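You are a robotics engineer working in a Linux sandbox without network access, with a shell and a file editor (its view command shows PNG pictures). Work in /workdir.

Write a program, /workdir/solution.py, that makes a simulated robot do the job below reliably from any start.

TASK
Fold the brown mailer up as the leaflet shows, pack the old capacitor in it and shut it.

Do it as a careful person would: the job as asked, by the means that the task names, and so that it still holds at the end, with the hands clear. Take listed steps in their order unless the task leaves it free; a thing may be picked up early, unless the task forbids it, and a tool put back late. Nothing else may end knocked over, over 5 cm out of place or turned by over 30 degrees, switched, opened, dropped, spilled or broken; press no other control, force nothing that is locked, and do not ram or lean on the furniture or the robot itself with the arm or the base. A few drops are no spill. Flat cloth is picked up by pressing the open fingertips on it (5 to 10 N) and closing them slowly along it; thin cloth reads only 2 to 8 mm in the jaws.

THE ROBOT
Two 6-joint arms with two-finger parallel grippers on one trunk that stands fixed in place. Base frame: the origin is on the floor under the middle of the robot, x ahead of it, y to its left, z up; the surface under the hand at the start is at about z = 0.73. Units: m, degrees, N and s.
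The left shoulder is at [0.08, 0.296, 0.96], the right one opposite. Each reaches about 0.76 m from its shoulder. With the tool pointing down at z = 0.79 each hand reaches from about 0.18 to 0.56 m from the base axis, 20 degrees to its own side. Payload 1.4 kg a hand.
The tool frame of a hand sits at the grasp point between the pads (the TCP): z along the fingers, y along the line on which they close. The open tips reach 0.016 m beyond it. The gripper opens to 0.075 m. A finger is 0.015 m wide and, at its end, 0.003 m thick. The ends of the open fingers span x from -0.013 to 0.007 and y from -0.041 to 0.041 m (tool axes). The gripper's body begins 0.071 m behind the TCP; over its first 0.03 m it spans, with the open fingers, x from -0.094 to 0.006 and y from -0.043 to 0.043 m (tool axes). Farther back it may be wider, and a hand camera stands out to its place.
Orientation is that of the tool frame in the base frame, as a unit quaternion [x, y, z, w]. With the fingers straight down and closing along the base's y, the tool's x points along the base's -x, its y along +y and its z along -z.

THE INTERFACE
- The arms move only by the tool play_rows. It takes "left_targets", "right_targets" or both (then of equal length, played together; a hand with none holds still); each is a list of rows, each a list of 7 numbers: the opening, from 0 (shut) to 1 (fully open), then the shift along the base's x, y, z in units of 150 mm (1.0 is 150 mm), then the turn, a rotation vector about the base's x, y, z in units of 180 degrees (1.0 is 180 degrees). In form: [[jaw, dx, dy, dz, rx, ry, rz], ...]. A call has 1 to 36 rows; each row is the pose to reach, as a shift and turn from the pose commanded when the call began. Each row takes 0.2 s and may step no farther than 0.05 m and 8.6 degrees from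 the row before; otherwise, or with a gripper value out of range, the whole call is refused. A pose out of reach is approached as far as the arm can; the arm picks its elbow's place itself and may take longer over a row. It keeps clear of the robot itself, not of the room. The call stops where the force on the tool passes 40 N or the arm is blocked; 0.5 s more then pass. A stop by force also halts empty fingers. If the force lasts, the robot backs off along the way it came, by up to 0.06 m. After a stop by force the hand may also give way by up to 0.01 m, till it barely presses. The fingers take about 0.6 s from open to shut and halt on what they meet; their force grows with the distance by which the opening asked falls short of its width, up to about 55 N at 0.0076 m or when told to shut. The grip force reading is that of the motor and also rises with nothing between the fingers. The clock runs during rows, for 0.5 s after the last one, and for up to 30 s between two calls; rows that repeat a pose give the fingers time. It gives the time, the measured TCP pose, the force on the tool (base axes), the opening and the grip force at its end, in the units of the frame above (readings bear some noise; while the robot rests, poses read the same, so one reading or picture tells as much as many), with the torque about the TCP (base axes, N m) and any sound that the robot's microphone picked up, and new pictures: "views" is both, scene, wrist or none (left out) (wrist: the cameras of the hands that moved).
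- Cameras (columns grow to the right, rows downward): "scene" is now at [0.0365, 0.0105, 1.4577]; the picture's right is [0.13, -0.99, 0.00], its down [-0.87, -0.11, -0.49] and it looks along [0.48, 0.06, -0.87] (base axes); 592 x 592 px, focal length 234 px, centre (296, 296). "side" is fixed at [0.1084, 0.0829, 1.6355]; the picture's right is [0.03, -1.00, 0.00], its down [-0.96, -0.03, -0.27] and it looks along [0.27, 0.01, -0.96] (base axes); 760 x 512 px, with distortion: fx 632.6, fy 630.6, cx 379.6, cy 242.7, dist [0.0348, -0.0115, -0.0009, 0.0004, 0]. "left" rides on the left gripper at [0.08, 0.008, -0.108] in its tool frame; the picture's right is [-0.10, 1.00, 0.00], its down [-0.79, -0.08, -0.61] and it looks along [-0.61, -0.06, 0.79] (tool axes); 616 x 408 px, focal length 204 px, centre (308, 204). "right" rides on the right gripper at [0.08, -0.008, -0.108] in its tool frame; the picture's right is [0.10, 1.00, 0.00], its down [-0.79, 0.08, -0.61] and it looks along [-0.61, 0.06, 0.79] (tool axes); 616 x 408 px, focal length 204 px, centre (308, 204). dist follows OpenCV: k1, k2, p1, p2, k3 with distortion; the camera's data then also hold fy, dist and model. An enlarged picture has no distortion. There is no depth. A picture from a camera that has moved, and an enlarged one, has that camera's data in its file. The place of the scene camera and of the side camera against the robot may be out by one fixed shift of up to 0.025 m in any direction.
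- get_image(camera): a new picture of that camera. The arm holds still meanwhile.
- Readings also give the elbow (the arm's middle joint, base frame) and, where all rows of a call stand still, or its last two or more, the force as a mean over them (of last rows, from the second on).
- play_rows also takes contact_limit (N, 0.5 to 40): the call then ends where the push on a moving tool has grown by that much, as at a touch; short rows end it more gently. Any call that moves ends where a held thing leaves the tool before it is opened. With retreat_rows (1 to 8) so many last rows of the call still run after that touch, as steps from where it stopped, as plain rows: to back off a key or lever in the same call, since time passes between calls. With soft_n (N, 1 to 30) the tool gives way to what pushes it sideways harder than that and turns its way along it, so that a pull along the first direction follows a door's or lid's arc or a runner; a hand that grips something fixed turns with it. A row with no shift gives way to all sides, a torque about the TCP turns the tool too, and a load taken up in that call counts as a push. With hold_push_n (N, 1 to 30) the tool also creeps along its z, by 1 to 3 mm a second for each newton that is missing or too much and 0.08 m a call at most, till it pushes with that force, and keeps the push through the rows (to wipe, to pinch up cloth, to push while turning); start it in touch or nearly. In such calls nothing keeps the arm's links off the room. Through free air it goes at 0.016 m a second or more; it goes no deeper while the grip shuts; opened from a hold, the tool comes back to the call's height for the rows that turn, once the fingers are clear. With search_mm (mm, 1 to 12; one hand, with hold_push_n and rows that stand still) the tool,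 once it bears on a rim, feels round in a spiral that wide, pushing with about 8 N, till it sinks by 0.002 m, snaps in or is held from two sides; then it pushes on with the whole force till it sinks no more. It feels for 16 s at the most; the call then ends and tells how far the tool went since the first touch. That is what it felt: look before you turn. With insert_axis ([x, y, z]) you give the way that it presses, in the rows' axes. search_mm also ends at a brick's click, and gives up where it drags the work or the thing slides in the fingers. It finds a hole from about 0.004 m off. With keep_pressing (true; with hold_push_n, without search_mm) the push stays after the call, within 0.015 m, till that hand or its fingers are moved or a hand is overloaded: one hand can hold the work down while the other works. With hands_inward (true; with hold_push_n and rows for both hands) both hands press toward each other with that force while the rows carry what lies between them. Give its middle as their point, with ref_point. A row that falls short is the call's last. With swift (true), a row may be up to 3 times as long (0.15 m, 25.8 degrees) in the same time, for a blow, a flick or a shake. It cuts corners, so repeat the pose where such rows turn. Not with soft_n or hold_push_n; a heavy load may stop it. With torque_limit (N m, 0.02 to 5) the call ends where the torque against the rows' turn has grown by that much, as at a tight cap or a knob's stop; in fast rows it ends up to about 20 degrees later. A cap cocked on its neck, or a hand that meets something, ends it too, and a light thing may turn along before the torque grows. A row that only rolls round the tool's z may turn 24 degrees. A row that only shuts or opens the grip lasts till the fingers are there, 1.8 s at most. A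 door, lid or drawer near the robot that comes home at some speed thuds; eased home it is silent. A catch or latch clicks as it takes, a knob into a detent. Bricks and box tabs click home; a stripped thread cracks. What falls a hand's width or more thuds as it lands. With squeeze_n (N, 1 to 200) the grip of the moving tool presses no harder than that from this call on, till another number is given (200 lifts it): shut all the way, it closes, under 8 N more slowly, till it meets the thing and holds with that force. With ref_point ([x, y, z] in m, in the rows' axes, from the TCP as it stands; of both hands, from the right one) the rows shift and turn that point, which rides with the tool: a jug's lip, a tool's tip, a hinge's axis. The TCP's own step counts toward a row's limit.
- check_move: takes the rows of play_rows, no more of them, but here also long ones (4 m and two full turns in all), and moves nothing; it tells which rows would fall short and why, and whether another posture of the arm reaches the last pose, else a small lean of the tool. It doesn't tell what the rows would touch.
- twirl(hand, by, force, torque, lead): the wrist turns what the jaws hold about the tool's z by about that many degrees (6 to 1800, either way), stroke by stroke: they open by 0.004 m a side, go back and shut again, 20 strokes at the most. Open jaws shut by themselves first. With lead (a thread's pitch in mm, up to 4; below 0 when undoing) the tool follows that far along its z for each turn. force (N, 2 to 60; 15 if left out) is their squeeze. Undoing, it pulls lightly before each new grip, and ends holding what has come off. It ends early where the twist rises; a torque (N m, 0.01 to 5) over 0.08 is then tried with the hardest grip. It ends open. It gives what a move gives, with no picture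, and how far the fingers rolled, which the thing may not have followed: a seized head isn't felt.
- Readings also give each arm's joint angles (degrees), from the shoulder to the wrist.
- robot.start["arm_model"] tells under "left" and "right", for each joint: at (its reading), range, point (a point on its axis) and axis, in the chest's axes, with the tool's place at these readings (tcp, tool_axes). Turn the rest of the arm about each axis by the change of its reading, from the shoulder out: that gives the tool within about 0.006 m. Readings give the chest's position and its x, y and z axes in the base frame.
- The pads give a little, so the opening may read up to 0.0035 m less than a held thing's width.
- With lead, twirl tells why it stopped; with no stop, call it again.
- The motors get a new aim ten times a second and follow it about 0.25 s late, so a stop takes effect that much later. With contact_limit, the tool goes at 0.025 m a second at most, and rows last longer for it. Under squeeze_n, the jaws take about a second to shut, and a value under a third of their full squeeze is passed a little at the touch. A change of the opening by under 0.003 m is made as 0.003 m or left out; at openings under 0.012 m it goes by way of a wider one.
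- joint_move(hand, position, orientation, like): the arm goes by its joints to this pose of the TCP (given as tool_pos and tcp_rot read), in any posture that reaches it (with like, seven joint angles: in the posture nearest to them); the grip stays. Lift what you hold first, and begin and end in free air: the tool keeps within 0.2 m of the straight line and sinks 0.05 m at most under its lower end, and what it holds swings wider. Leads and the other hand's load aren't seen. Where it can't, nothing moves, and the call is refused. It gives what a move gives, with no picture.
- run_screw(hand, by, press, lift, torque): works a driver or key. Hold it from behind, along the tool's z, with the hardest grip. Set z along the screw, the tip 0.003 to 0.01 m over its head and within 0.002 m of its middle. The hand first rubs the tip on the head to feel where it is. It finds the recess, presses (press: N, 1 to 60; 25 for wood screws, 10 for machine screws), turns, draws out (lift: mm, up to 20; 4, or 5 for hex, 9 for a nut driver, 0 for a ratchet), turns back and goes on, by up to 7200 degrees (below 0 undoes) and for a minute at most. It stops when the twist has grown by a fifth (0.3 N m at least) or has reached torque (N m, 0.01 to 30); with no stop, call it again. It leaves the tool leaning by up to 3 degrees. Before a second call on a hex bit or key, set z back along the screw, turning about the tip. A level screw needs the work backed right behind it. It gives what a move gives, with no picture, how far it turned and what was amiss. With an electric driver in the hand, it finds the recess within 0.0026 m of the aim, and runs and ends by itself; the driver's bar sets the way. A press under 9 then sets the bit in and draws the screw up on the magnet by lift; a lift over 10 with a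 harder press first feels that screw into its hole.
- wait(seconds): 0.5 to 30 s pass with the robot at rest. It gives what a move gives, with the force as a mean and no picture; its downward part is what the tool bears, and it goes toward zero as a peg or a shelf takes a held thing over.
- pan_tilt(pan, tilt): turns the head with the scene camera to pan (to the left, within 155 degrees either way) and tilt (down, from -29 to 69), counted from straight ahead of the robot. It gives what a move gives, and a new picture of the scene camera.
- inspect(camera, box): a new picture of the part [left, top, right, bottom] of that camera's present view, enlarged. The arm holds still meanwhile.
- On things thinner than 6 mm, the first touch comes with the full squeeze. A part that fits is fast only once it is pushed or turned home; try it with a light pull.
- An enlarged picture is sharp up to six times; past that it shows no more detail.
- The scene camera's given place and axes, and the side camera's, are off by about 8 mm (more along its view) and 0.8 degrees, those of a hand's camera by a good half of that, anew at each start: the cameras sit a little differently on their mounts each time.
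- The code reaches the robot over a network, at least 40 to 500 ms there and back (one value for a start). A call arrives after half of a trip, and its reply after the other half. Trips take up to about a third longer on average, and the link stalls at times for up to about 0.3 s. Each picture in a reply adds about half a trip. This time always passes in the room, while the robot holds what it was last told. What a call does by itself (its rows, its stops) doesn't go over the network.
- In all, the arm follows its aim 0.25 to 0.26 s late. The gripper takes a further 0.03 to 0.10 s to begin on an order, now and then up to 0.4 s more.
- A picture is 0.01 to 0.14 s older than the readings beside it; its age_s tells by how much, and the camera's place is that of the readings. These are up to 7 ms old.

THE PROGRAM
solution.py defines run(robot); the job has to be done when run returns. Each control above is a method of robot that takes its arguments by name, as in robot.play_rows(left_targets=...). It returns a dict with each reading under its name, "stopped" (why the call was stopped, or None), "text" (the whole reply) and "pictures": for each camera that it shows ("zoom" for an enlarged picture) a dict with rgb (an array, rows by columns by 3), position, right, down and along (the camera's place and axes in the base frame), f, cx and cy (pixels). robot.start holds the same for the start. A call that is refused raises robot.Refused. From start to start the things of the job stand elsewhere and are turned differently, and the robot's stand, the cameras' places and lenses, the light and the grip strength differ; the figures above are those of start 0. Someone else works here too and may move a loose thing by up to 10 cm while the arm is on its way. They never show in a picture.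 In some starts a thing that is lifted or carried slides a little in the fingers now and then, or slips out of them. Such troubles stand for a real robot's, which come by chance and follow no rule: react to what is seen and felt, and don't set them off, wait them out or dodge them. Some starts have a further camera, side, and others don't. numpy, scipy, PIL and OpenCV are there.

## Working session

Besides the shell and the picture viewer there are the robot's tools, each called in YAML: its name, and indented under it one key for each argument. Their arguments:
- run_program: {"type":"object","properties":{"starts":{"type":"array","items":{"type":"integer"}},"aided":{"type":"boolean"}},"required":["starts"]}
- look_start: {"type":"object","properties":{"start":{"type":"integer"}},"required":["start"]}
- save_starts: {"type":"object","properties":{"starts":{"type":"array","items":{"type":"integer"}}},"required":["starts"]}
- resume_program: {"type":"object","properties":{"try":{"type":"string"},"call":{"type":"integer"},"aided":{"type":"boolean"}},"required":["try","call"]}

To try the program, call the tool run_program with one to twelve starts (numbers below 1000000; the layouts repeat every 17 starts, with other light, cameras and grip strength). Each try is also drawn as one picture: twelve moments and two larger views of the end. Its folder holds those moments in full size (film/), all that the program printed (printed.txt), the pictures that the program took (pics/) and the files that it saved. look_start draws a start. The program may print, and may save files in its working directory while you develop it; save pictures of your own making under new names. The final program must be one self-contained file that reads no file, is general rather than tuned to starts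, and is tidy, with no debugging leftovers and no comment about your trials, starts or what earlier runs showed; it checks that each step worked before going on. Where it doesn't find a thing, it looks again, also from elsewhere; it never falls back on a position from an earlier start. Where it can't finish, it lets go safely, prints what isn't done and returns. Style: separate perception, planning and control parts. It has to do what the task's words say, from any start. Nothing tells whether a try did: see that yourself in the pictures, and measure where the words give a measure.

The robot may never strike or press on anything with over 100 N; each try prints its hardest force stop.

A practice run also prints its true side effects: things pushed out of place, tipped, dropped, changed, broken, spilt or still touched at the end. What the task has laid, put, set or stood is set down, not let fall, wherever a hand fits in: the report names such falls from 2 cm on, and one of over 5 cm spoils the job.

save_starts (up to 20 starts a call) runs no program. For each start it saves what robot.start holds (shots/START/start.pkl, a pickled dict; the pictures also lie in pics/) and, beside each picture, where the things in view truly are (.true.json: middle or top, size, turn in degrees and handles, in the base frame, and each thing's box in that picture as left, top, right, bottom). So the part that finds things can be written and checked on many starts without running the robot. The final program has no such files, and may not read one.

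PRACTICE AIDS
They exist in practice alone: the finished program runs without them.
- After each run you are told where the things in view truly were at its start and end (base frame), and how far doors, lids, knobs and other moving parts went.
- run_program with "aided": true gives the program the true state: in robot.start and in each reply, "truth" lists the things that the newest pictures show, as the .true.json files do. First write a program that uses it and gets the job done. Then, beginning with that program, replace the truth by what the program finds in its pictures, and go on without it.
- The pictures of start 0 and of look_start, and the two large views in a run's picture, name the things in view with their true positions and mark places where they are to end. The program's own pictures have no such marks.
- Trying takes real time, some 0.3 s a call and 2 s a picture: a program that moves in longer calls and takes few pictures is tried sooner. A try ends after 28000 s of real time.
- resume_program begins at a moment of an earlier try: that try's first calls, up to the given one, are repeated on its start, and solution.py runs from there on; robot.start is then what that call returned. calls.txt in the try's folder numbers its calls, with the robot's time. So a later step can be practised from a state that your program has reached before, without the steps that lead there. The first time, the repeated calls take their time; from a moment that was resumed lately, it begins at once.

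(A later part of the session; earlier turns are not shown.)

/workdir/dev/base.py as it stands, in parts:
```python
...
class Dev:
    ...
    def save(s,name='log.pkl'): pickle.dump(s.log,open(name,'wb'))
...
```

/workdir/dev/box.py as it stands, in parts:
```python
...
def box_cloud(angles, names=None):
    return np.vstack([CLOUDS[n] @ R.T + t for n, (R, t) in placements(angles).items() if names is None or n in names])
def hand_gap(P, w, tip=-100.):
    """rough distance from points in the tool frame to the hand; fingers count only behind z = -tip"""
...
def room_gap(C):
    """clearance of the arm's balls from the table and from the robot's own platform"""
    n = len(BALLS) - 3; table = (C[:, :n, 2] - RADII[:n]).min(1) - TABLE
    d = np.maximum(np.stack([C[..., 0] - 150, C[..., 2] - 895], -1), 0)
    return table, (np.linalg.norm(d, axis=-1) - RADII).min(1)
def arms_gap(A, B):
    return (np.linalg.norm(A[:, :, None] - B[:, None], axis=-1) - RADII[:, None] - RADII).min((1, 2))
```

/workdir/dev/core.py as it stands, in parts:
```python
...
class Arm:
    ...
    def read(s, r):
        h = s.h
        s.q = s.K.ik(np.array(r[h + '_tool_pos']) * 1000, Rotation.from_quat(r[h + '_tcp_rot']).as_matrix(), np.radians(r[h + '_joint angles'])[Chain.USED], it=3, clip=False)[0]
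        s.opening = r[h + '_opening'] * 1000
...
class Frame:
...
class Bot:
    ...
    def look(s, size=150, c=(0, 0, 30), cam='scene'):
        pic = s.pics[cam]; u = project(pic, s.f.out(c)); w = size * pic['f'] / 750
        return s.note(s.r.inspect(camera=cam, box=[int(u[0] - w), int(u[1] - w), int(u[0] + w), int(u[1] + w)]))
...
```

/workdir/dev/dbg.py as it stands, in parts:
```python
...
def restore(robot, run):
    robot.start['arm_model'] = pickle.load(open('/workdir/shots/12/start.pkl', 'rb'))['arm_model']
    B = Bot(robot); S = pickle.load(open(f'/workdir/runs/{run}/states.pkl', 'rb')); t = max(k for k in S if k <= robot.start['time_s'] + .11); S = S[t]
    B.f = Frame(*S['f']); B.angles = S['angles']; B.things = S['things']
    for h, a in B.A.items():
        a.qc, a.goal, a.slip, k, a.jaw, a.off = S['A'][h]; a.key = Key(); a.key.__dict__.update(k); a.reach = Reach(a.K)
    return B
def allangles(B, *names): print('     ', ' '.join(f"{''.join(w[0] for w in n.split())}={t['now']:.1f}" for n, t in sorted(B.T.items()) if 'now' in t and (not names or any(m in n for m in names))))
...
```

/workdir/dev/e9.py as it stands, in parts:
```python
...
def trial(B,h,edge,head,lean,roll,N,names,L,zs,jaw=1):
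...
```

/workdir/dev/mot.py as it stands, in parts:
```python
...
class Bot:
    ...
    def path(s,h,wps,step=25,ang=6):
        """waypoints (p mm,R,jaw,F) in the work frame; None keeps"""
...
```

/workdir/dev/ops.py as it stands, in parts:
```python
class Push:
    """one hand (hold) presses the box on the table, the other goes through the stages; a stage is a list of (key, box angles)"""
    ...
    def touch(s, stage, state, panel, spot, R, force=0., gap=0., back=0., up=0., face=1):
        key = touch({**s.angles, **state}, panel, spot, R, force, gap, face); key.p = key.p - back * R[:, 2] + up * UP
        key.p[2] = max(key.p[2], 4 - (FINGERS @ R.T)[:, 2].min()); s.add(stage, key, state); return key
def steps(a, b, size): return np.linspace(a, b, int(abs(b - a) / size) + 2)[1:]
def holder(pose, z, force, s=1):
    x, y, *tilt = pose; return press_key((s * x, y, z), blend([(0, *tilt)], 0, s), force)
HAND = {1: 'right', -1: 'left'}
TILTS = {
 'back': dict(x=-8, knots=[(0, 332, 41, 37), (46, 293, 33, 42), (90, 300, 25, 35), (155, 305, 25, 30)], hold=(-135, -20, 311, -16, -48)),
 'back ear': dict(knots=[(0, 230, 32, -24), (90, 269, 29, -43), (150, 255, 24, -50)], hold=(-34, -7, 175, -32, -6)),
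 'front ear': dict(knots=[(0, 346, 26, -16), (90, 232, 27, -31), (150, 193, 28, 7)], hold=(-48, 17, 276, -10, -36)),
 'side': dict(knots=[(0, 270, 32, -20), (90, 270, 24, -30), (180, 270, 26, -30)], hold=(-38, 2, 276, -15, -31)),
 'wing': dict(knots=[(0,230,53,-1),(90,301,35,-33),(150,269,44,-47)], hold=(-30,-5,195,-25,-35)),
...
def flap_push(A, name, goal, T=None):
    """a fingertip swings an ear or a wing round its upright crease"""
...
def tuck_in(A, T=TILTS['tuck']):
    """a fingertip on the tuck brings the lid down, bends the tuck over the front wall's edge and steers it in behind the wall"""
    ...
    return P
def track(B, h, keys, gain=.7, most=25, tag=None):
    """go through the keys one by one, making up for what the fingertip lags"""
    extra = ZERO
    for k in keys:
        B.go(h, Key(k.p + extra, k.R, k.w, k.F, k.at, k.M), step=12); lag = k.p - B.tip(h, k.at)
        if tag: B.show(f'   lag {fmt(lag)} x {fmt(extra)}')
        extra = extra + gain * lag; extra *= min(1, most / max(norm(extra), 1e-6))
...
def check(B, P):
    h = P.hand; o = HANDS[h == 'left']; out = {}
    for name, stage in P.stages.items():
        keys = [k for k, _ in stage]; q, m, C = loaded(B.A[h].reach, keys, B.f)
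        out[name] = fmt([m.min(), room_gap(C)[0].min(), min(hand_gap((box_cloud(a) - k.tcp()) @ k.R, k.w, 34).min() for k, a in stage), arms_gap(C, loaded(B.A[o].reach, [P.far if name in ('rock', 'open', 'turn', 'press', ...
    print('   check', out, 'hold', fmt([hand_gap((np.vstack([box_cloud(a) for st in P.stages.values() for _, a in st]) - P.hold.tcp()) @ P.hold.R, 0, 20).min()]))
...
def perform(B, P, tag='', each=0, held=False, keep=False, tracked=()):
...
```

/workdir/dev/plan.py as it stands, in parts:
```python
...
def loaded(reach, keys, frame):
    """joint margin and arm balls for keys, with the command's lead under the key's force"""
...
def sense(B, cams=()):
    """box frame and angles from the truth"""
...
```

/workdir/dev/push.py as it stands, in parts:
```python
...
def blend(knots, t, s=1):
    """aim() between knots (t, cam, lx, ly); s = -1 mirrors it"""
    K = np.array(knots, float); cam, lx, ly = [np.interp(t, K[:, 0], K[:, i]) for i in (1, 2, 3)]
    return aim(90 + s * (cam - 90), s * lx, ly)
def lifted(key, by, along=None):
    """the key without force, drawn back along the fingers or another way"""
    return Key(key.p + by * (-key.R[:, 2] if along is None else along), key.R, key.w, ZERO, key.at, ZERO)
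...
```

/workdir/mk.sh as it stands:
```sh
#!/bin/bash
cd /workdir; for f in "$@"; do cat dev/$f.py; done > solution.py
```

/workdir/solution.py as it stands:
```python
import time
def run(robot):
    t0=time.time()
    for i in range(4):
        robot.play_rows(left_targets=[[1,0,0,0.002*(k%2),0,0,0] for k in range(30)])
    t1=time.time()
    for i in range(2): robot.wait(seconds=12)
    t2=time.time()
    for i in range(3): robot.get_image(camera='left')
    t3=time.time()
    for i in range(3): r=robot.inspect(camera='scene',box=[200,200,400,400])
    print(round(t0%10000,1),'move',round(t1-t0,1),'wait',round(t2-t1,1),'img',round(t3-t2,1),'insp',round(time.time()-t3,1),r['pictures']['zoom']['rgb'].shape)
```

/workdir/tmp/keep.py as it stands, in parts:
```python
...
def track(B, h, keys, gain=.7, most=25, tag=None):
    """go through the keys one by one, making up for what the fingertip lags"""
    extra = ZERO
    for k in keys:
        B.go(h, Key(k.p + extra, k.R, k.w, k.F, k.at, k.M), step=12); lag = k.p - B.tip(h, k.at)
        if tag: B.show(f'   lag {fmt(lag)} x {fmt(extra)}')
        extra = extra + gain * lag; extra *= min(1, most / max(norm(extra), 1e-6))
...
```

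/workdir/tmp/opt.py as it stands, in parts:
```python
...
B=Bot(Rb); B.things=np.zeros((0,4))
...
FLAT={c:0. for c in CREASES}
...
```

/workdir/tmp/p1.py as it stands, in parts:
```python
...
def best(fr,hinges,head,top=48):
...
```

run_program:
  starts: [12,12,29,46]

```text
start 12: the program ran to its end; ended at 56 s after 12 calls; force stops 0; side effects: none; picture: runs/069_start12/film.png
truly, at the start (base frame, m): brown mailer middle [0.408, -0.046, 0.731], turned -96.0 degrees; old capacitor middle [0.505, -0.298, 0.746], turned -76.0 degrees; brown mailer inside top [0.412, -0.046, 0.733], turned -96.0 degrees; brown mailer left front ear middle [0.343, 0.076, 0.731], turned to -0.0 degrees (shut 90.0, open 0.0); brown mailer left outer wall middle [0.421, 0.073, 0.731], turned to -0.0 degrees (shut 90.0, open 0.0); brown mailer front wall middle [0.329, -0.037, 0.731], turned to 0.0 degrees (shut 90.0, open 0.0); brown mailer left wall top middle [0.424, 0.101, 0.731], turned to 0.0 degrees (shut 90.0, open 0.0); brown mailer left inner wall middle [0.427, 0.129, 0.731], turned to 0.0 degrees (shut 90.0, open 0.0); brown mailer left back ear middle [0.498, 0.059, 0.731], turned to 0.0 degrees (shut 90.0, open 0.0); brown mailer right inner wall middle [0.389, -0.221, 0.731], turned to 0.0 degrees (shut 90.0, open 0.0); brown mailer right front ear middle [0.318, -0.15, 0.731], turned to -0.0 degrees (shut 90.0, open 0.0); brown mailer right wall top middle [0.392, -0.193, 0.731], turned to 0.0 degrees (shut 90.0, open 0.0); brown mailer back wall middle [0.487, -0.054, 0.731], turned to -0.0 degrees (shut 90.0, open 0.0); brown mailer right outer wall middle [0.395, -0.164, 0.731], turned to -0.0 degrees (shut 90.0, open 0.0); brown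 mailer right back ear middle [0.473, -0.167, 0.731], turned to 0.0 degrees (shut 90.0, open 0.0); brown mailer left lid wing middle [0.577, 0.037, 0.731], turned to 0.0 degrees (shut 90.0, open 0.0)
truly, at the end (base frame, m): brown mailer middle [0.408, -0.046, 0.731], turned -96.0 degrees; old capacitor middle [0.505, -0.298, 0.746], turned -76.0 degrees; brown mailer inside top [0.412, -0.046, 0.733], turned -96.0 degrees; brown mailer left front ear middle [0.343, 0.076, 0.731], turned to -0.0 degrees (shut 90.0, open 0.0); brown mailer left outer wall middle [0.421, 0.073, 0.731], turned to -0.0 degrees (shut 90.0, open 0.0); brown mailer front wall middle [0.329, -0.037, 0.731], turned to 0.0 degrees (shut 90.0, open 0.0); brown mailer left wall top middle [0.424, 0.101, 0.731], turned to 0.0 degrees (shut 90.0, open 0.0); brown mailer left inner wall middle [0.427, 0.129, 0.731], turned to 0.0 degrees (shut 90.0, open 0.0); brown mailer left back ear middle [0.498, 0.059, 0.731], turned to 0.0 degrees (shut 90.0, open 0.0); brown mailer right inner wall middle [0.389, -0.221, 0.731], turned to 0.0 degrees (shut 90.0, open 0.0); brown mailer right front ear middle [0.318, -0.15, 0.731], turned to -0.0 degrees (shut 90.0, open 0.0); brown mailer right wall top middle [0.392, -0.193, 0.731], turned to 0.0 degrees (shut 90.0, open 0.0); brown mailer back wall middle [0.487, -0.054, 0.731], turned to -0.0 degrees (shut 90.0, open 0.0); brown mailer right outer wall middle [0.395, -0.164, 0.731], turned to -0.0 degrees (shut 90.0, open 0.0); brown mailer right back ear middle [0.473, -0.167, 0.731], turned to 0.0 degrees (shut 90.0, open 0.0); brown mailer left lid wing middle [0.577, 0.037, 0.731], turned to 0.0 degrees (shut 90.0, open 0.0)
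truly, parts that move: brown mailer left front ear turns from 90 (shut) to 0 (open) degrees: -0 at the start, -0 to -0 on the way, -0 at the end; brown mailer left outer wall turns from 90 (shut) to 0 (open) degrees: -0 at the start, -0 to -0 on the way, -0 at the end; brown mailer front wall turns from 90 (shut) to 0 (open) degrees: 0 at the start, 0 to 0 on the way, 0 at the end; brown mailer left wall top turns from 90 (shut) to 0 (open) degrees: 0 at the start, 0 to 0 on the way, 0 at the end; brown mailer left inner wall turns from 90 (shut) to 0 (open) degrees: 0 at the start, 0 to 0 on the way, 0 at the end; brown mailer left back ear turns from 90 (shut) to 0 (open) degrees: 0 at the start, 0 to 0 on the way, 0 at the end; brown mailer right inner wall turns from 90 (shut) to 0 (open) degrees: 0 at the start, 0 to 0 on the way, 0 at the end; brown mailer right front ear turns from 90 (shut) to 0 (open) degrees: -0 at the start, -0 to -0 on the way, -0 at the end
4768.1 move 19.2 wait 17.4 img 2.2 insp 3.0 (592, 592, 3)

start 29: the program ran to its end; ended at 57 s after 12 calls; force stops 0; side effects: none; picture: runs/069_start29/film.png
truly, at the start (base frame, m): brown mailer middle [0.408, -0.046, 0.731], turned -96.0 degrees; old capacitor middle [0.505, -0.298, 0.746], turned -76.0 degrees; brown mailer inside top [0.412, -0.046, 0.733], turned -96.0 degrees; brown mailer left front ear middle [0.343, 0.076, 0.731], turned to -0.0 degrees (shut 90.0, open 0.0); brown mailer left outer wall middle [0.421, 0.073, 0.731], turned to -0.0 degrees (shut 90.0, open 0.0); brown mailer left wall top middle [0.424, 0.101, 0.731], turned to 0.0 degrees (shut 90.0, open 0.0); brown mailer front wall middle [0.329, -0.037, 0.731], turned to 0.0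 degrees (shut 90.0, open 0.0); brown mailer left inner wall middle [0.427, 0.129, 0.731], turned to 0.0 degrees (shut 90.0, open 0.0); brown mailer right inner wall middle [0.389, -0.221, 0.731], turned to 0.0 degrees (shut 90.0, open 0.0); brown mailer left back ear middle [0.498, 0.059, 0.731], turned to 0.0 degrees (shut 90.0, open 0.0); brown mailer right wall top middle [0.392, -0.193, 0.731], turned to 0.0 degrees (shut 90.0, open 0.0); brown mailer right outer wall middle [0.395, -0.164, 0.731], turned to -0.0 degrees (shut 90.0, open 0.0); brown mailer right front ear middle [0.318, -0.15, 0.731], turned to -0.0 degrees (shut 90.0, open 0.0); brown mailer back wall middle [0.487, -0.054, 0.731], turned to -0.0 degrees (shut 90.0, open 0.0); brown mailer right back ear middle [0.473, -0.167, 0.731], turned to 0.0 degrees (shut 90.0, open 0.0); brown mailer left lid wing middle [0.577, 0.037, 0.731], turned to 0.0 degrees (shut 90.0, open 0.0)
truly, at the end (base frame, m): brown mailer middle [0.408, -0.046, 0.731], turned -96.0 degrees; old capacitor middle [0.505, -0.298, 0.746], turned -76.0 degrees; brown mailer inside top [0.412, -0.046, 0.733], turned -96.0 degrees; brown mailer left front ear middle [0.343, 0.076, 0.731], turned to -0.0 degrees (shut 90.0, open 0.0); brown mailer left outer wall middle [0.421, 0.073, 0.731], turned to -0.0 degrees (shut 90.0, open 0.0); brown mailer left wall top middle [0.424, 0.101, 0.731], turned to 0.0 degrees (shut 90.0, open 0.0); brown mailer front wall middle [0.329, -0.037, 0.731], turned to 0.0 degrees (shut 90.0, open 0.0); brown mailer left inner wall middle [0.427, 0.129, 0.731], turned to 0.0 degrees (shut 90.0, open 0.0); brown mailer right inner wall middle [0.389, -0.221, 0.731], turned to 0.0 degrees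 (shut 90.0, open 0.0); brown mailer left back ear middle [0.498, 0.059, 0.731], turned to 0.0 degrees (shut 90.0, open 0.0); brown mailer right wall top middle [0.392, -0.193, 0.731], turned to 0.0 degrees (shut 90.0, open 0.0); brown mailer right outer wall middle [0.395, -0.164, 0.731], turned to -0.0 degrees (shut 90.0, open 0.0); brown mailer right front ear middle [0.318, -0.15, 0.731], turned to -0.0 degrees (shut 90.0, open 0.0); brown mailer back wall middle [0.487, -0.054, 0.731], turned to -0.0 degrees (shut 90.0, open 0.0); brown mailer right back ear middle [0.473, -0.167, 0.731], turned to 0.0 degrees (shut 90.0, open 0.0); brown mailer left lid wing middle [0.577, 0.037, 0.731], turned to 0.0 degrees (shut 90.0, open 0.0)
truly, parts that move: brown mailer left front ear turns from 90 (shut) to 0 (open) degrees: -0 at the start, -0 to -0 on the way, -0 at the end; brown mailer left outer wall turns from 90 (shut) to 0 (open) degrees: -0 at the start, -0 to -0 on the way, -0 at the end; brown mailer left wall top turns from 90 (shut) to 0 (open) degrees: 0 at the start, 0 to 0 on the way, 0 at the end; brown mailer front wall turns from 90 (shut) to 0 (open) degrees: 0 at the start, 0 to 0 on the way, 0 at the end; brown mailer left inner wall turns from 90 (shut) to 0 (open) degrees: 0 at the start, 0 to 0 on the way, 0 at the end; brown mailer right inner wall turns from 90 (shut) to 0 (open) degrees: 0 at the start, 0 to 0 on the way, 0 at the end; brown mailer left back ear turns from 90 (shut) to 0 (open) degrees: 0 at the start, 0 to 0 on the way, 0 at the end; brown mailer right wall top turns from 90 (shut) to 0 (open) degrees: 0 at the start, 0 to 0 on the way, 0 at the end
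4768.3 move 19.0 wait 17.4 img 2.8 insp 2.6 (592, 592, 3)

start 46: the program ran to its end; ended at 52 s after 12 calls; force stops 0; side effects: none; picture: runs/069_start46/film.png
truly, at the start (base frame, m): brown mailer middle [0.408, -0.046, 0.731], turned -96.0 degrees; old capacitor middle [0.505, -0.298, 0.746], turned -76.0 degrees; brown mailer inside top [0.412, -0.046, 0.733], turned -96.0 degrees; brown mailer left front ear middle [0.343, 0.076, 0.731], turned to -0.0 degrees (shut 90.0, open 0.0); brown mailer front wall middle [0.329, -0.037, 0.731], turned to 0.0 degrees (shut 90.0, open 0.0); brown mailer right inner wall middle [0.389, -0.221, 0.731], turned to 0.0 degrees (shut 90.0, open 0.0); brown mailer right wall top middle [0.392, -0.193, 0.731], turned to 0.0 degrees (shut 90.0, open 0.0); brown mailer right front ear middle [0.318, -0.15, 0.731], turned to -0.0 degrees (shut 90.0, open 0.0); brown mailer right outer wall middle [0.395, -0.164, 0.731], turned to -0.0 degrees (shut 90.0, open 0.0); brown mailer left outer wall middle [0.421, 0.073, 0.731], turned to -0.0 degrees (shut 90.0, open 0.0); brown mailer left wall top middle [0.424, 0.101, 0.731], turned to 0.0 degrees (shut 90.0, open 0.0); brown mailer left inner wall middle [0.427, 0.129, 0.731], turned to 0.0 degrees (shut 90.0, open 0.0); brown mailer right back ear middle [0.473, -0.167, 0.731], turned to 0.0 degrees (shut 90.0, open 0.0); brown mailer left back ear middle [0.498, 0.059, 0.731], turned to 0.0 degrees (shut 90.0, open 0.0); brown mailer back wall middle [0.487, -0.054, 0.731], turned to -0.0 degrees (shut 90.0, open 0.0); brown mailer right lid wing middle [0.555, -0.163, 0.731], turned to 0.0 degrees (shut 90.0, open 0.0)
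truly, at the end (base frame, m): brown mailer middle [0.408, -0.046, 0.731], turned -96.0 degrees; old capacitor middle [0.505, -0.298, 0.746], turned -76.0 degrees; brown mailer inside top [0.412, -0.046, 0.733], turned -96.0 degrees; brown mailer left front ear middle [0.343, 0.076, 0.731], turned to -0.0 degrees (shut 90.0, open 0.0); brown mailer front wall middle [0.329, -0.037, 0.731], turned to 0.0 degrees (shut 90.0, open 0.0); brown mailer right inner wall middle [0.389, -0.221, 0.731], turned to 0.0 degrees (shut 90.0, open 0.0); brown mailer right wall top middle [0.392, -0.193, 0.731], turned to 0.0 degrees (shut 90.0, open 0.0); brown mailer right front ear middle [0.318, -0.15, 0.731], turned to -0.0 degrees (shut 90.0, open 0.0); brown mailer right outer wall middle [0.395, -0.164, 0.731], turned to -0.0 degrees (shut 90.0, open 0.0); brown mailer left outer wall middle [0.421, 0.073, 0.731], turned to -0.0 degrees (shut 90.0, open 0.0); brown mailer left wall top middle [0.424, 0.101, 0.731], turned to 0.0 degrees (shut 90.0, open 0.0); brown mailer left inner wall middle [0.427, 0.129, 0.731], turned to 0.0 degrees (shut 90.0, open 0.0); brown mailer right back ear middle [0.473, -0.167, 0.731], turned to 0.0 degrees (shut 90.0, open 0.0); brown mailer left back ear middle [0.498, 0.059, 0.731], turned to 0.0 degrees (shut 90.0, open 0.0); brown mailer back wall middle [0.487, -0.054, 0.731], turned to -0.0 degrees (shut 90.0, open 0.0); brown mailer right lid wing middle [0.555, -0.163, 0.731], turned to 0.0 degrees (shut 90.0, open 0.0)
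truly, parts that move: brown mailer left front ear turns from 90 (shut) to 0 (open) degrees: -0 at the start, -0 to -0 on the way, -0 at the end; brown mailer front wall turns from 90 (shut) to 0 (open) degrees: 0 at the start, 0 to 0 on the way, 0 at the end; brown mailer right inner wall turns from 90 (shut) to 0 (open) degrees: 0 at the start, 0 to 0 on the way, 0 at the end; brown mailer right wall top turns from 90 (shut) to 0 (open) degrees: 0 at the start, 0 to 0 on the way, 0 at the end; brown mailer right front ear turns from 90 (shut) to 0 (open) degrees: -0 at the start, -0 to -0 on the way, -0 at the end; brown mailer right outer wall turns from 90 (shut) to 0 (open) degrees: -0 at the start, -0 to -0 on the way, -0 at the end; brown mailer left outer wall turns from 90 (shut) to 0 (open) degrees: -0 at the start, -0 to -0 on the way, -0 at the end; brown mailer left wall top turns from 90 (shut) to 0 (open) degrees: 0 at the start, 0 to 0 on the way, 0 at the end
4768.1 move 18.2 wait 17.1 img 2.0 insp 2.2 (592, 592, 3)
```

```bash
cd /workdir
cp tmp/keep.py solution.py; cat tmp/opt.py; cat tmp/chk.py; grep -n "" runs/068_start12/calls.txt | tail -12
```

```text
import pickle,sys,time,numpy as np
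for f in ('core','box','plan','crease','push'): exec(open(f'/workdir/dev/{f}.py').read())
st=pickle.load(open('/workdir/shots/12/start.pkl','rb'))
class Rb: start=st
B=Bot(Rb); B.things=np.zeros((0,4))
for a in B.A.values(): a.reach=Reach(a.K)
FLAT={c:0. for c in CREASES}
def margins(h, keys, clouds, frame, other=None, tip=14):
    q,m,C=loaded(B.A[h].reach,keys,frame); table,body=room_gap(C)
    S=dict(joint=m.min(),table=table.min(),body=(body.min()-30)/2,box=min(hand_gap((c-k.tcp())@k.R,k.w,tip).min() for k,c in zip(keys,clouds))*1.5)
    if other is not None: n=min(len(C),len(other)) if len(other)>1 else len(C); S['other']=(arms_gap(C[:n],other[:n]).min()-20)/2
    return S,C
def soft(S): return -3*np.log(sum(np.exp(-np.clip(v,-200,16)/3) for v in S.values()))
def search(f, x0, sig, n=3000, seed=0):
    rng=np.random.default_rng(seed); N=len(x0); lam=24; mu=12; w=np.log(mu+.5)-np.log(np.arange(1,mu+1)); w/=w.sum(); me=1/(w@w)
    cc=4/(N+4); cs=(me+2)/(N+me+5); c1=2/((N+1.3)**2+me); cm=min(1-c1,2*(me-2+1/me)/((N+2)**2+me)); ds=1+cs
    m=np.zeros(N); C=np.eye(N); pc=np.zeros(N); ps=np.zeros(N); s=1.; x0=np.array(x0,float); sig=np.array(sig,float); best=(-1e9,x0)
    for g in range(n//lam):
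        D,V=np.linalg.eigh(C); D=np.sqrt(np.maximum(D,1e-12)); Z=rng.normal(size=(lam,N)); Yv=(Z*D)@V.T
        v=np.array([f(x0+sig*(m+s*y))[0]-.04*((m+s*y)**2).sum() for y in Yv]); o=np.argsort(-v)[:mu]
        if v[o[0]]>best[0]: best=(v[o[0]],x0+sig*(m+s*Yv[o[0]]))
        y=w@Yv[o]; m=m+s*y; ps=(1-cs)*ps+np.sqrt(cs*(2-cs)*me)*(V@(w@Z[o])); pc=(1-cc)*pc+np.sqrt(cc*(2-cc)*me)*y
        C=(1-c1-cm)*C+c1*np.outer(pc,pc)+cm*(Yv[o].T*w)@Yv[o]; s*=np.exp(cs/ds*(np.linalg.norm(ps)/np.sqrt(N)-1))
    x=best[1].round(); v,S=f(x); return round(float(v),1),x.astype(int).tolist(),{k:round(float(u)) for k,u in S.items()}
def worst(*SS): return {k:min(S[k] for S in SS) for k in SS[0]}
exec(open('/workdir/tmp/opt.py').read()); exec(open('/workdir/dev/ops.py').read())
def both(**k): return {(n.replace('_',' '),s):v for n,v in k.items() for s in (1,-1)}
for x in (375,414,430):
    B.f=Frame([x,45,730],-150)
    A={**FLAT,'front':93,'tuck':31,**both(front_ear=-39,inner=41)}
    P=raise_back(A,164); check(B,P)
print([round(float((placements(a)['lid'][0].T@(k.p-placements(a)['lid'][1]))[2])) for k,a in P.stages['shift']+P.stages['push']])
395:395 828.5 s play_rows
396:396 831.9 s play_rows
397:397 832.9 s joint_move
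398:398 835.4 s play_rows
399:399 839.4 s play_rows
400:400 840.5 s joint_move
401:401 841.8 s wait
402:402 842.1 s get_image
403:403 842.6 s get_image
404:404 843.1 s get_image
405:405 847.3 s play_rows
406:406 850.6 s play_rows
```

View /workdir/runs/068_start12/film.png

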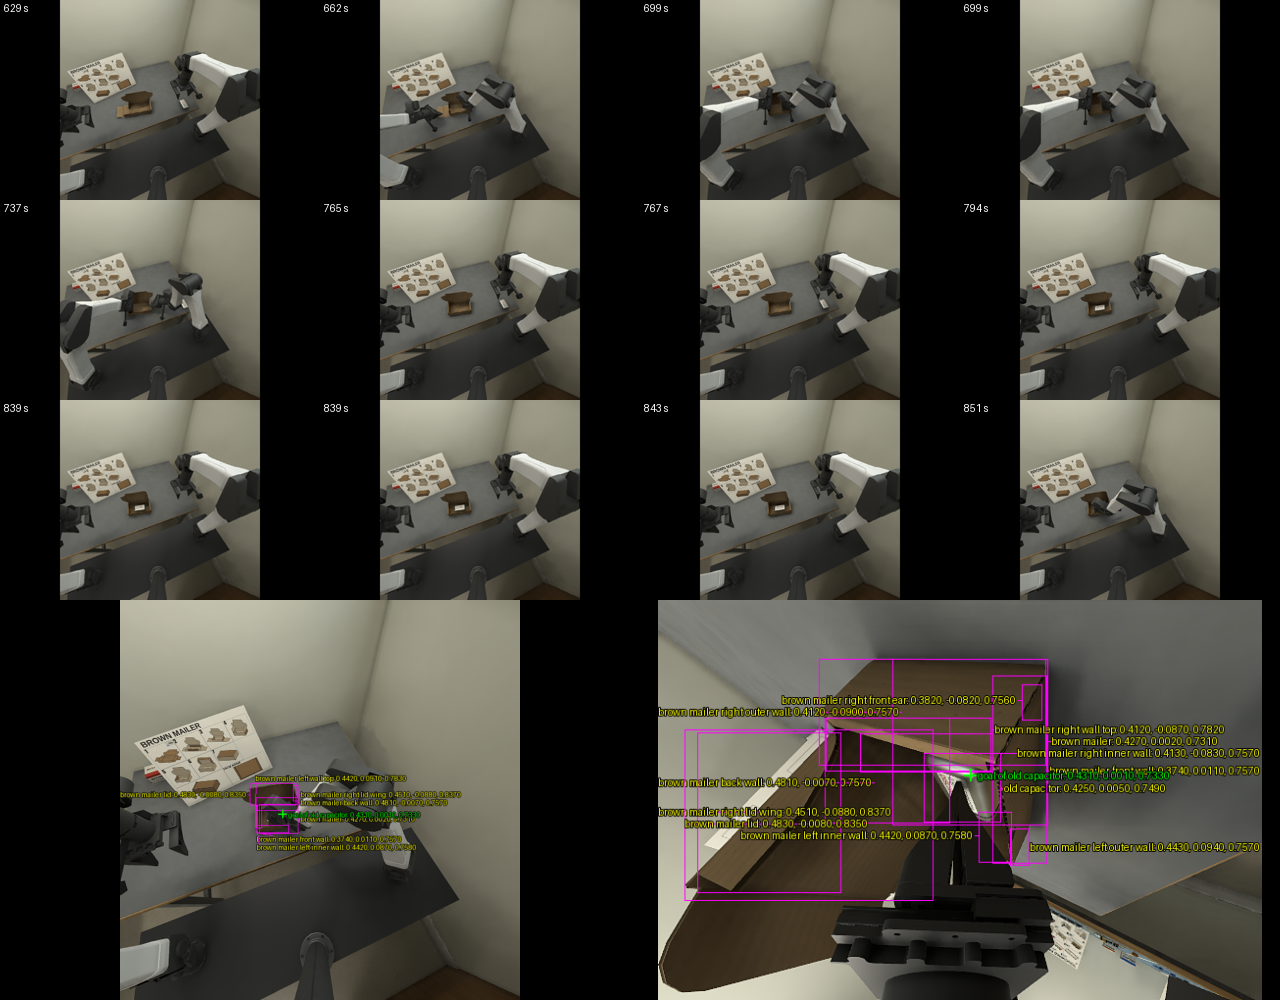

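```bash
cd /workdir && python3 - <<'P'
s=open('dev/ops.py').read()
s=s.replace("def track(B, h, keys","""def fitted(B, make, T, enough=5, tip=30):
    \"\"\"the push with its hand tilts adapted to where the box stands\"\"\"
    P = make(T); n = len(T['knots']); o = HANDS[P.hand == 'left']
    clouds = [c[c[:, 2] > 4] for stage in P.stages.values() for c in (box_cloud(a) for _, a in stage)]; swept = np.vstack([c[i % 3::3] for i, c in enumerate(clouds[::2])])
    def margin(x):
        P = make({**T, 'knots': np.array(T['knots']) + np.c_[np.zeros(n), x[:n]], 'hold': np.array(T['hold']) + np.r_[0, 0, x[n]]})
        keys = [k for stage in P.stages.values() for k, _ in stage]
        _, m, C = loaded(B.A[P.hand].reach, keys, B.f); _, mh, H = loaded(B.A[o].reach, [P.hold, lifted(P.hold, 60)], B.f); table, body = room_gap(np.vstack([C, H]))
        box = [hand_gap((c - k.tcp()) @ k.R, k.w, tip).min() for k, c in zip(keys, clouds)] + [hand_gap((swept - P.hold.tcp()) @ P.hold.R, 0, 16).min()]
        S = np.r_[m, mh, table - 8, (body - 30) / 2, 1.5 * np.array(box), (arms_gap(C, H[:1]) - 35) / 2]
        return -(np.maximum(0, enough + 2 - S) ** 2).sum() - .002 * ((x / (2, 1, 1)) ** 2).sum(), S.min(), P
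    x = np.zeros((n + 1, 3)); best = first = margin(x)
    for size in (8, 8, 4, 4):
        for i in np.ndindex(*x.shape):
            for sign in (1, -1):
                if best[1] >= enough: break
                y = x.copy(); y[i] += sign * size * (2 if i[1] == 0 else 1); trial = margin(y)
                if trial[0] > best[0]: x, best = y, trial; break
    print(f'  fitted {first[1]:.0f}->{best[1]:.0f}', x.astype(int).tolist() if x.any() else '')
    return best[2]
def track(B, h, keys""")
open('dev/ops.py','w').write(s)
P
cat > tmp/t1.py <<'P'
exec(open('/workdir/tmp/opt.py').read()); exec(open('/workdir/dev/ops.py').read())
def both(**k): return {(n.replace('_',' '),s):v for n,v in k.items() for s in (1,-1)}
A4={**FLAT,'front':90,'back':90,'tuck':29,**both(outer=90,top=90,inner=90,back_ear=90,front_ear=90)}
for fr in (Frame([427,2,730],-100),Frame([420,0,730],-90),Frame([440,20,730],-80)):
  B.f=fr
  t=time.time(); P=fitted(B,lambda T:flap_push({**A4,('wing',1):80},('wing',-1),152,T),TILTS['wing']); check(B,P); print(time.time()-t)
  t=time.time(); P=fitted(B,lambda T:tuck_in({**A4,**both(wing=80)},T),TILTS['tuck'],tip=26); check(B,P); print(time.time()-t)
P
python3 tmp/t1.py
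```

```text
  fitted -12->7 [[-16, -8, -8], [0, 0, 0], [0, 0, 0], [0, 0, 0]]
   check {'in': '9,91,7,136', 'push': '19,74,6,72', 'out': '35,77,8,72'} hold 13
0.08407044410705566
  fitted -3->6 [[0, 0, 0], [16, 8, 8], [16, -8, -8], [0, 0, 0]]
   check {'in': '21,229,12,104', 'push': '24,109,12,82', 'bend': '17,104,11,74', 'enter': '12,102,13,73', 'out': '9,107,13,76'} hold 10
0.22937893867492676
  fitted 11->11 
   check {'in': '15,78,9,148', 'push': '19,74,9,72', 'out': '39,77,8,72'} hold 13
0.035573720932006836
  fitted 8->8 
   check {'in': '15,229,12,104', 'push': '22,116,17,84', 'bend': '14,102,7,77', 'enter': '10,106,5,77', 'out': '9,108,7,79'} hold 10
0.04609966278076172
  fitted 11->11 
   check {'in': '15,78,9,148', 'push': '20,74,9,72', 'out': '35,77,8,72'} hold 13
0.03391528129577637
  fitted -4->5 [[-16, 8, 0], [0, 0, 0], [0, 0, 0], [0, 0, 0]]
   check {'in': '5,200,9,106', 'push': '17,116,15,84', 'bend': '25,102,7,77', 'enter': '21,106,5,77', 'out': '23,108,7,79'} hold 10
0.08225035667419434
```

```bash
cd /workdir && python3 - <<'P'
s=open('dev/ops.py').read()
s=s.replace("def fitted(B,","""def press_lid(A, T):
    \"\"\"a fingertip near the lid's front edge presses it home\"\"\"
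    P = Push('right', holder(T['hold'], 56, 18), A)
    def at(stage, lid, force=0., **kw): P.touch(stage, {'lid': lid, 'tuck': 180 - lid - 3}, 'lid', (0, 197), blend(T['knots'], lid), force, **kw)
    a = min(A['lid'], 80); at('in', a, gap=12, back=40); at('in', a, gap=12); at('in', a)
    for lid in steps(a, 90, 6): at('push', lid, 4 + 8 * (lid - a) / (90 - a))
    at('push', 91, 15); at('push', 91, 15); at('out', 90, 5); at('out', 90); at('out', 88, gap=15); at('out', 88, gap=15, back=50)
    return P
def fitted(B,""")
s=s.replace("TILTS = {\n","TILTS = {\n 'lid': dict(knots=[(60, 230, 15, -25), (90, 230, 15, -20)], hold=(-91,-18,259,-49,-10)),\n")
open('dev/ops.py','w').write(s)
P
cat > dev/e2.py <<'P'
def run(robot):
    t0=time.time(); B=restore(robot,'068_start12'); sense(B)
    perform(B,fitted(B,lambda T:flap_push(B.angles,('wing',-1),158,T),TILTS['wing']),'wing',1,tracked=('push',))
    B.look(170); globals()['SNAP']=lambda B:B.look(120)
    perform(B,fitted(B,lambda T:tuck_in(B.angles,T),TILTS['tuck'],tip=26),'tuck',1,keep=True,tracked=('push','bend','enter')); allangles(B)
    B.look(170)
    if B.angles['lid']>62:
        perform(B,fitted(B,lambda T:press_lid(B.angles,T),TILTS['lid']),'lid',1,held=True); allangles(B); B.look(170)
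P
./mk.sh core box plan crease push acts ops dbg e2
```

```text
(no output)
```

resume_program:
  try: "068_start12"
  call: 404
  aided: true

```text
start 12: the program ran to its end; ended at 932 s after 55 calls; force stops 0; side effects: none; picture: runs/070_start12/film.png
truly, at the start (base frame, m): brown mailer middle [0.408, -0.046, 0.731], turned -96.0 degrees; old capacitor middle [0.505, -0.298, 0.746], turned -76.0 degrees; brown mailer inside top [0.412, -0.046, 0.733], turned -96.0 degrees; brown mailer left front ear middle [0.343, 0.076, 0.731], turned to -0.0 degrees (shut 90.0, open 0.0); brown mailer left outer wall middle [0.421, 0.073, 0.731], turned to -0.0 degrees (shut 90.0, open 0.0); brown mailer front wall middle [0.329, -0.037, 0.731], turned to 0.0 degrees (shut 90.0, open 0.0); brown mailer left wall top middle [0.424, 0.101, 0.731], turned to 0.0 degrees (shut 90.0, open 0.0); brown mailer left inner wall middle [0.427, 0.129, 0.731], turned to 0.0 degrees (shut 90.0, open 0.0); brown mailer left back ear middle [0.498, 0.059, 0.731], turned to 0.0 degrees (shut 90.0, open 0.0); brown mailer right inner wall middle [0.389, -0.221, 0.731], turned to 0.0 degrees (shut 90.0, open 0.0); brown mailer right front ear middle [0.318, -0.15, 0.731], turned to -0.0 degrees (shut 90.0, open 0.0); brown mailer right wall top middle [0.392, -0.193, 0.731], turned to 0.0 degrees (shut 90.0, open 0.0); brown mailer back wall middle [0.487, -0.054, 0.731], turned to -0.0 degrees (shut 90.0, open 0.0); brown mailer right outer wall middle [0.395, -0.164, 0.731], turned to -0.0 degrees (shut 90.0, open 0.0); brown mailer right back ear middle [0.473, -0.167, 0.731], turned to 0.0 degrees (shut 90.0, open 0.0); brown mailer left lid wing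 middle [0.577, 0.037, 0.731], turned to 0.0 degrees (shut 90.0, open 0.0)
truly, at the end (base frame, m): brown mailer middle [0.457, -0.01, 0.731], turned -107.0 degrees; old capacitor middle [0.447, -0.004, 0.749], turned 74.0 degrees; brown mailer inside top [0.46, -0.012, 0.733], turned -107.0 degrees; brown mailer left outer wall middle [0.484, 0.079, 0.757], turned to 89.5 degrees (shut 90.0, open 0.0); brown mailer left inner wall middle [0.482, 0.072, 0.757], turned to 86.2 degrees (shut 90.0, open 0.0); brown mailer left wall top middle [0.483, 0.076, 0.782], turned to 93.0 degrees (shut 90.0, open 0.0); brown mailer front wall middle [0.405, 0.005, 0.757], turned to 89.5 degrees (shut 90.0, open 0.0); brown mailer left lid wing middle [0.512, 0.075, 0.831], turned to 31.8 degrees (shut 90.0, open 0.0); brown mailer tuck flap middle [0.459, -0.011, 0.892], turned to 49.6 degrees (shut 90.0, open 0.0); brown mailer lid middle [0.493, -0.021, 0.833], turned to 15.2 degrees (shut 90.0, open 0.0); brown mailer right wall top middle [0.43, -0.097, 0.782], turned to 94.4 degrees (shut 90.0, open 0.0); brown mailer back wall middle [0.508, -0.026, 0.757], turned to 91.3 degrees (shut 90.0, open 0.0); brown mailer right inner wall middle [0.431, -0.093, 0.757], turned to 84.8 degrees (shut 90.0, open 0.0); brown mailer right outer wall middle [0.429, -0.1, 0.757], turned to 89.5 degrees (shut 90.0, open 0.0); brown mailer right lid wing middle [0.455, -0.112, 0.831], turned to 31.2 degrees (shut 90.0, open 0.0); leaflet middle [0.764, 0.195, 0.863], turned -77.0 degrees
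truly, parts that move: brown mailer left front ear turns from 90 (shut) to 0 (open) degrees: -0 at the start, -0 to -0 on the way, -0 at the end; brown mailer left outer wall turns from 90 (shut) to 0 (open) degrees: -0 at the start, -0 to 89.5 on the way, 89.5 at the end; brown mailer front wall turns from 90 (shut) to 0 (open) degrees: 0 at the start, 0 to 90.6 on the way, 89.5 at the end; brown mailer left wall top turns from 90 (shut) to 0 (open) degrees: 0 at the start, 0 to 94.5 on the way, 93 at the end; brown mailer left inner wall turns from 90 (shut) to 0 (open) degrees: 0 at the start, 0 to 94.9 on the way, 86.2 at the end; brown mailer left back ear turns from 90 (shut) to 0 (open) degrees: 0 at the start, 0 to 0 on the way, 0 at the end; brown mailer right inner wall turns from 90 (shut) to 0 (open) degrees: 0 at the start, 0 to 86.7 on the way, 84.8 at the end; brown mailer right front ear turns from 90 (shut) to 0 (open) degrees: -0 at the start, -0 to 89.5 on the way, 89.5 at the end
  fitted -12->7 [[-16, -8, -8], [0, 0, 0], [0, 0, 0], [0, 0, 0]]
   lag -4,4,4 x 0,0,0 | bw=92 fw=89 liw=95 llw=17 low=90 lwt=84 l=11 riw=87 rlw=38 row=90 rwt=93 tf=29 @862
   lag -5,12,7 x -3,3,2 | llw=54 l=6 @863
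   lag -9,21,10 x -6,11,7 | llw=52 l=-1 @864
   lag -6,15,11 x -10,20,11 | bw=90 llw=60 l=-4 @866
   lag -8,11,7 x -9,20,12 | llw=77 l=-7 @867
   lag -14,4,-3 x -11,19,12 | bw=88 llw=82 l=-9 @869
   lag -7,-2,-4 x -16,18,8 | llw=81 @870
   lag -2,-17,-14 x -20,15,5 | llw=41 l=-0 @871
   lag 2,-13,-11 x -21,3,-5 | llw=35 @872
   lag 6,-10,-7 x -20,-6,-13 | llw=26 l=-2 @874
   lag 11,-9,-1 x -14,-12,-16 | llw=16 @875
 wing push p -68,51,97 e 3,21,18 F 1,2,-2 |  @875
wing done | bw=89 llw=32 @892
  fitted -8->-2 [[0, 0, 0], [0, 0, 0], [16, -4, -8], [0, -8, -4]]
   lag -2,3,4 x 0,0,0 | bw=92 l=12 rfe=90 tf=36 @908
   lag -3,1,3 x -2,2,3 | l=23 tf=44 box -0,-1,3 y0 t2 @909
   lag -4,-8,-6 x -4,3,5 | liw=91 lwt=88 l=27 tf=57 box -0,-1,6 y0 t5 @910
   lag 6,-11,-7 x -6,-3,0 | liw=86 llw=27 lwt=94 l=34 riw=84 rlw=34 rwt=96 tf=78 @912
   lag 2,5,5 x -2,-11,-4 | llw=31 l=32 tf=76 @914
   lag 2,-10,-10 x -1,-8,-1 | llw=28 l=34 tf=98 @915
 tuck push p -37,-69,62 e -1,18,11 F -3,0,-7 |  @915
   lag 0,-47,-19 x 0,0,0 | llw=32 l=26 rlw=31 rwt=94 tf=87 box 9,26,1 y-8 t0 @916
   lag -8,-44,-15 x 0,-23,-9 | l=15 tf=50 box 9,26,1 y-8 t0 @918
   lag -6,-41,-18 x -2,-23,-8 |  box 9,26,1 y-8 t0 @919
   lag -10,-34,-11 x -3,-23,-9 |  box 9,26,1 y-8 t0 @920
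   lag -12,-32,-8 x -5,-23,-8 |  box 9,26,1 y-8 t0 @921
   lag -13,-29,-3 x -7,-23,-7 |  box 9,26,1 y-8 t0 @922
   lag -12,-26,-8 x -9,-23,-5 |  box 9,26,1 y-8 t0 @923
 tuck bend p -23,-19,86 e 21,49,12 F 0,0,0 |  box 9,26,1 y-8 t0 @923
   lag -21,-49,-14 x 0,0,0 |  box 9,26,1 y-8 t0 @924
   lag -11,-24,-7 x -9,-22,-6 |  box 9,26,1 y-8 t0 @926
   lag -9,-23,-7 x -10,-22,-7 |  box 9,26,1 y-8 t0 @927
 tuck enter p -26,-30,65 e 19,45,14 F 0,0,1 |  box 9,26,1 y-8 t0 @927
tuck done |  @931
      bw=91.3 fw=89.5 liw=86.2 llw=31.8 low=89.5 lwt=93.0 l=15.2 rfe=89.5 riw=84.8 rlw=31.2 row=89.5 rwt=94.4 tf=49.6
```

View /workdir/runs/070_start12/film.png

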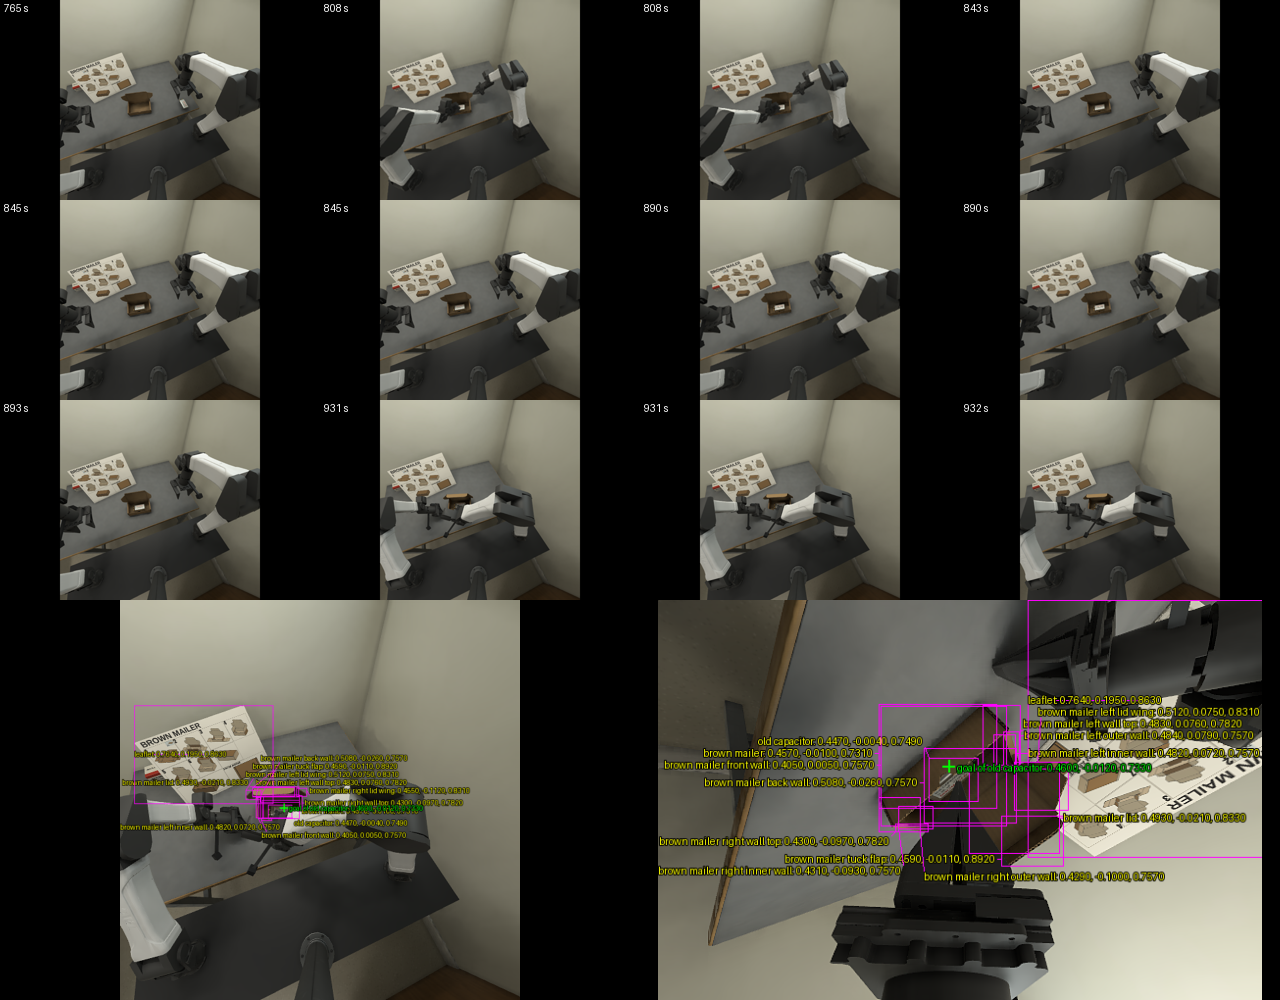

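```bash
cd /workdir && ls runs/070_start12 runs/070_start12/pics runs/070_start12/film | head -70; sed -n 400,425p runs/070_start12/calls.txt
```

```text
runs/070_start12:
calls.txt
film
film.png
pics
printed.txt
solution.py
states.pkl

runs/070_start12/film:
00_765s.png
01_808s.png
02_808s.png
03_843s.png
04_845s.png
05_845s.png
06_890s.png
07_890s.png
08_893s.png
09_931s.png
10_931s.png
11_932s.png

runs/070_start12/pics:
464_scene.json
464_scene.png
466_scene.json
466_scene.png
492_left.json
492_left.png
493_right.json
493_right.png
494_scene.json
494_scene.png
495_zoom.json
495_zoom.png
516_zoom.json
516_zoom.png
519_scene.json
519_scene.png
520_zoom.json
520_zoom.png
400 840.5 s joint_move
401 841.8 s wait
402 842.1 s get_image
403 842.6 s get_image
404 843.1 s get_image
405 844.6 s wait
406 844.9 s get_image
407 849.1 s play_rows
408 852.3 s play_rows
409 855.4 s play_rows
410 857.8 s play_rows
411 859.0 s play_rows
412 860.3 s play_rows
413 861.7 s play_rows
414 863.1 s play_rows
415 864.5 s play_rows
416 865.9 s play_rows
417 867.3 s play_rows
418 868.8 s play_rows
419 869.8 s play_rows
420 871.0 s play_rows
421 872.2 s play_rows
422 873.7 s play_rows
423 874.7 s play_rows
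424 878.5 s play_rows
425 881.8 s play_rows
```

```bash
cd /workdir && python3 - <<'P'
import sys;sys.path.insert(0,'tmp');from mont import mont
from PIL import Image
d='runs/070_start12/'
ims=[Image.open(d+'film/'+f).convert('RGB') for f in ('01_808s.png','03_843s.png','04_845s.png','06_890s.png')]
print(ims[0].size)
W,H=ims[0].size
out=Image.new('RGB',(1200,800))
for i,im in enumerate(ims):
    out.paste(im.crop((int(W*.22),int(H*.38),int(W*.56),int(H*.64))).resize((400,400),Image.LANCZOS),((i%3)*400,(i//3)*400))
out.paste(Image.open(d+'pics/495_zoom.png').resize((400,400)),(400,400))
out.paste(Image.open(d+'pics/520_zoom.png').resize((400,400)),(800,400))
out.save('tmp/a.png')
P
```

```text
(640, 400)
```

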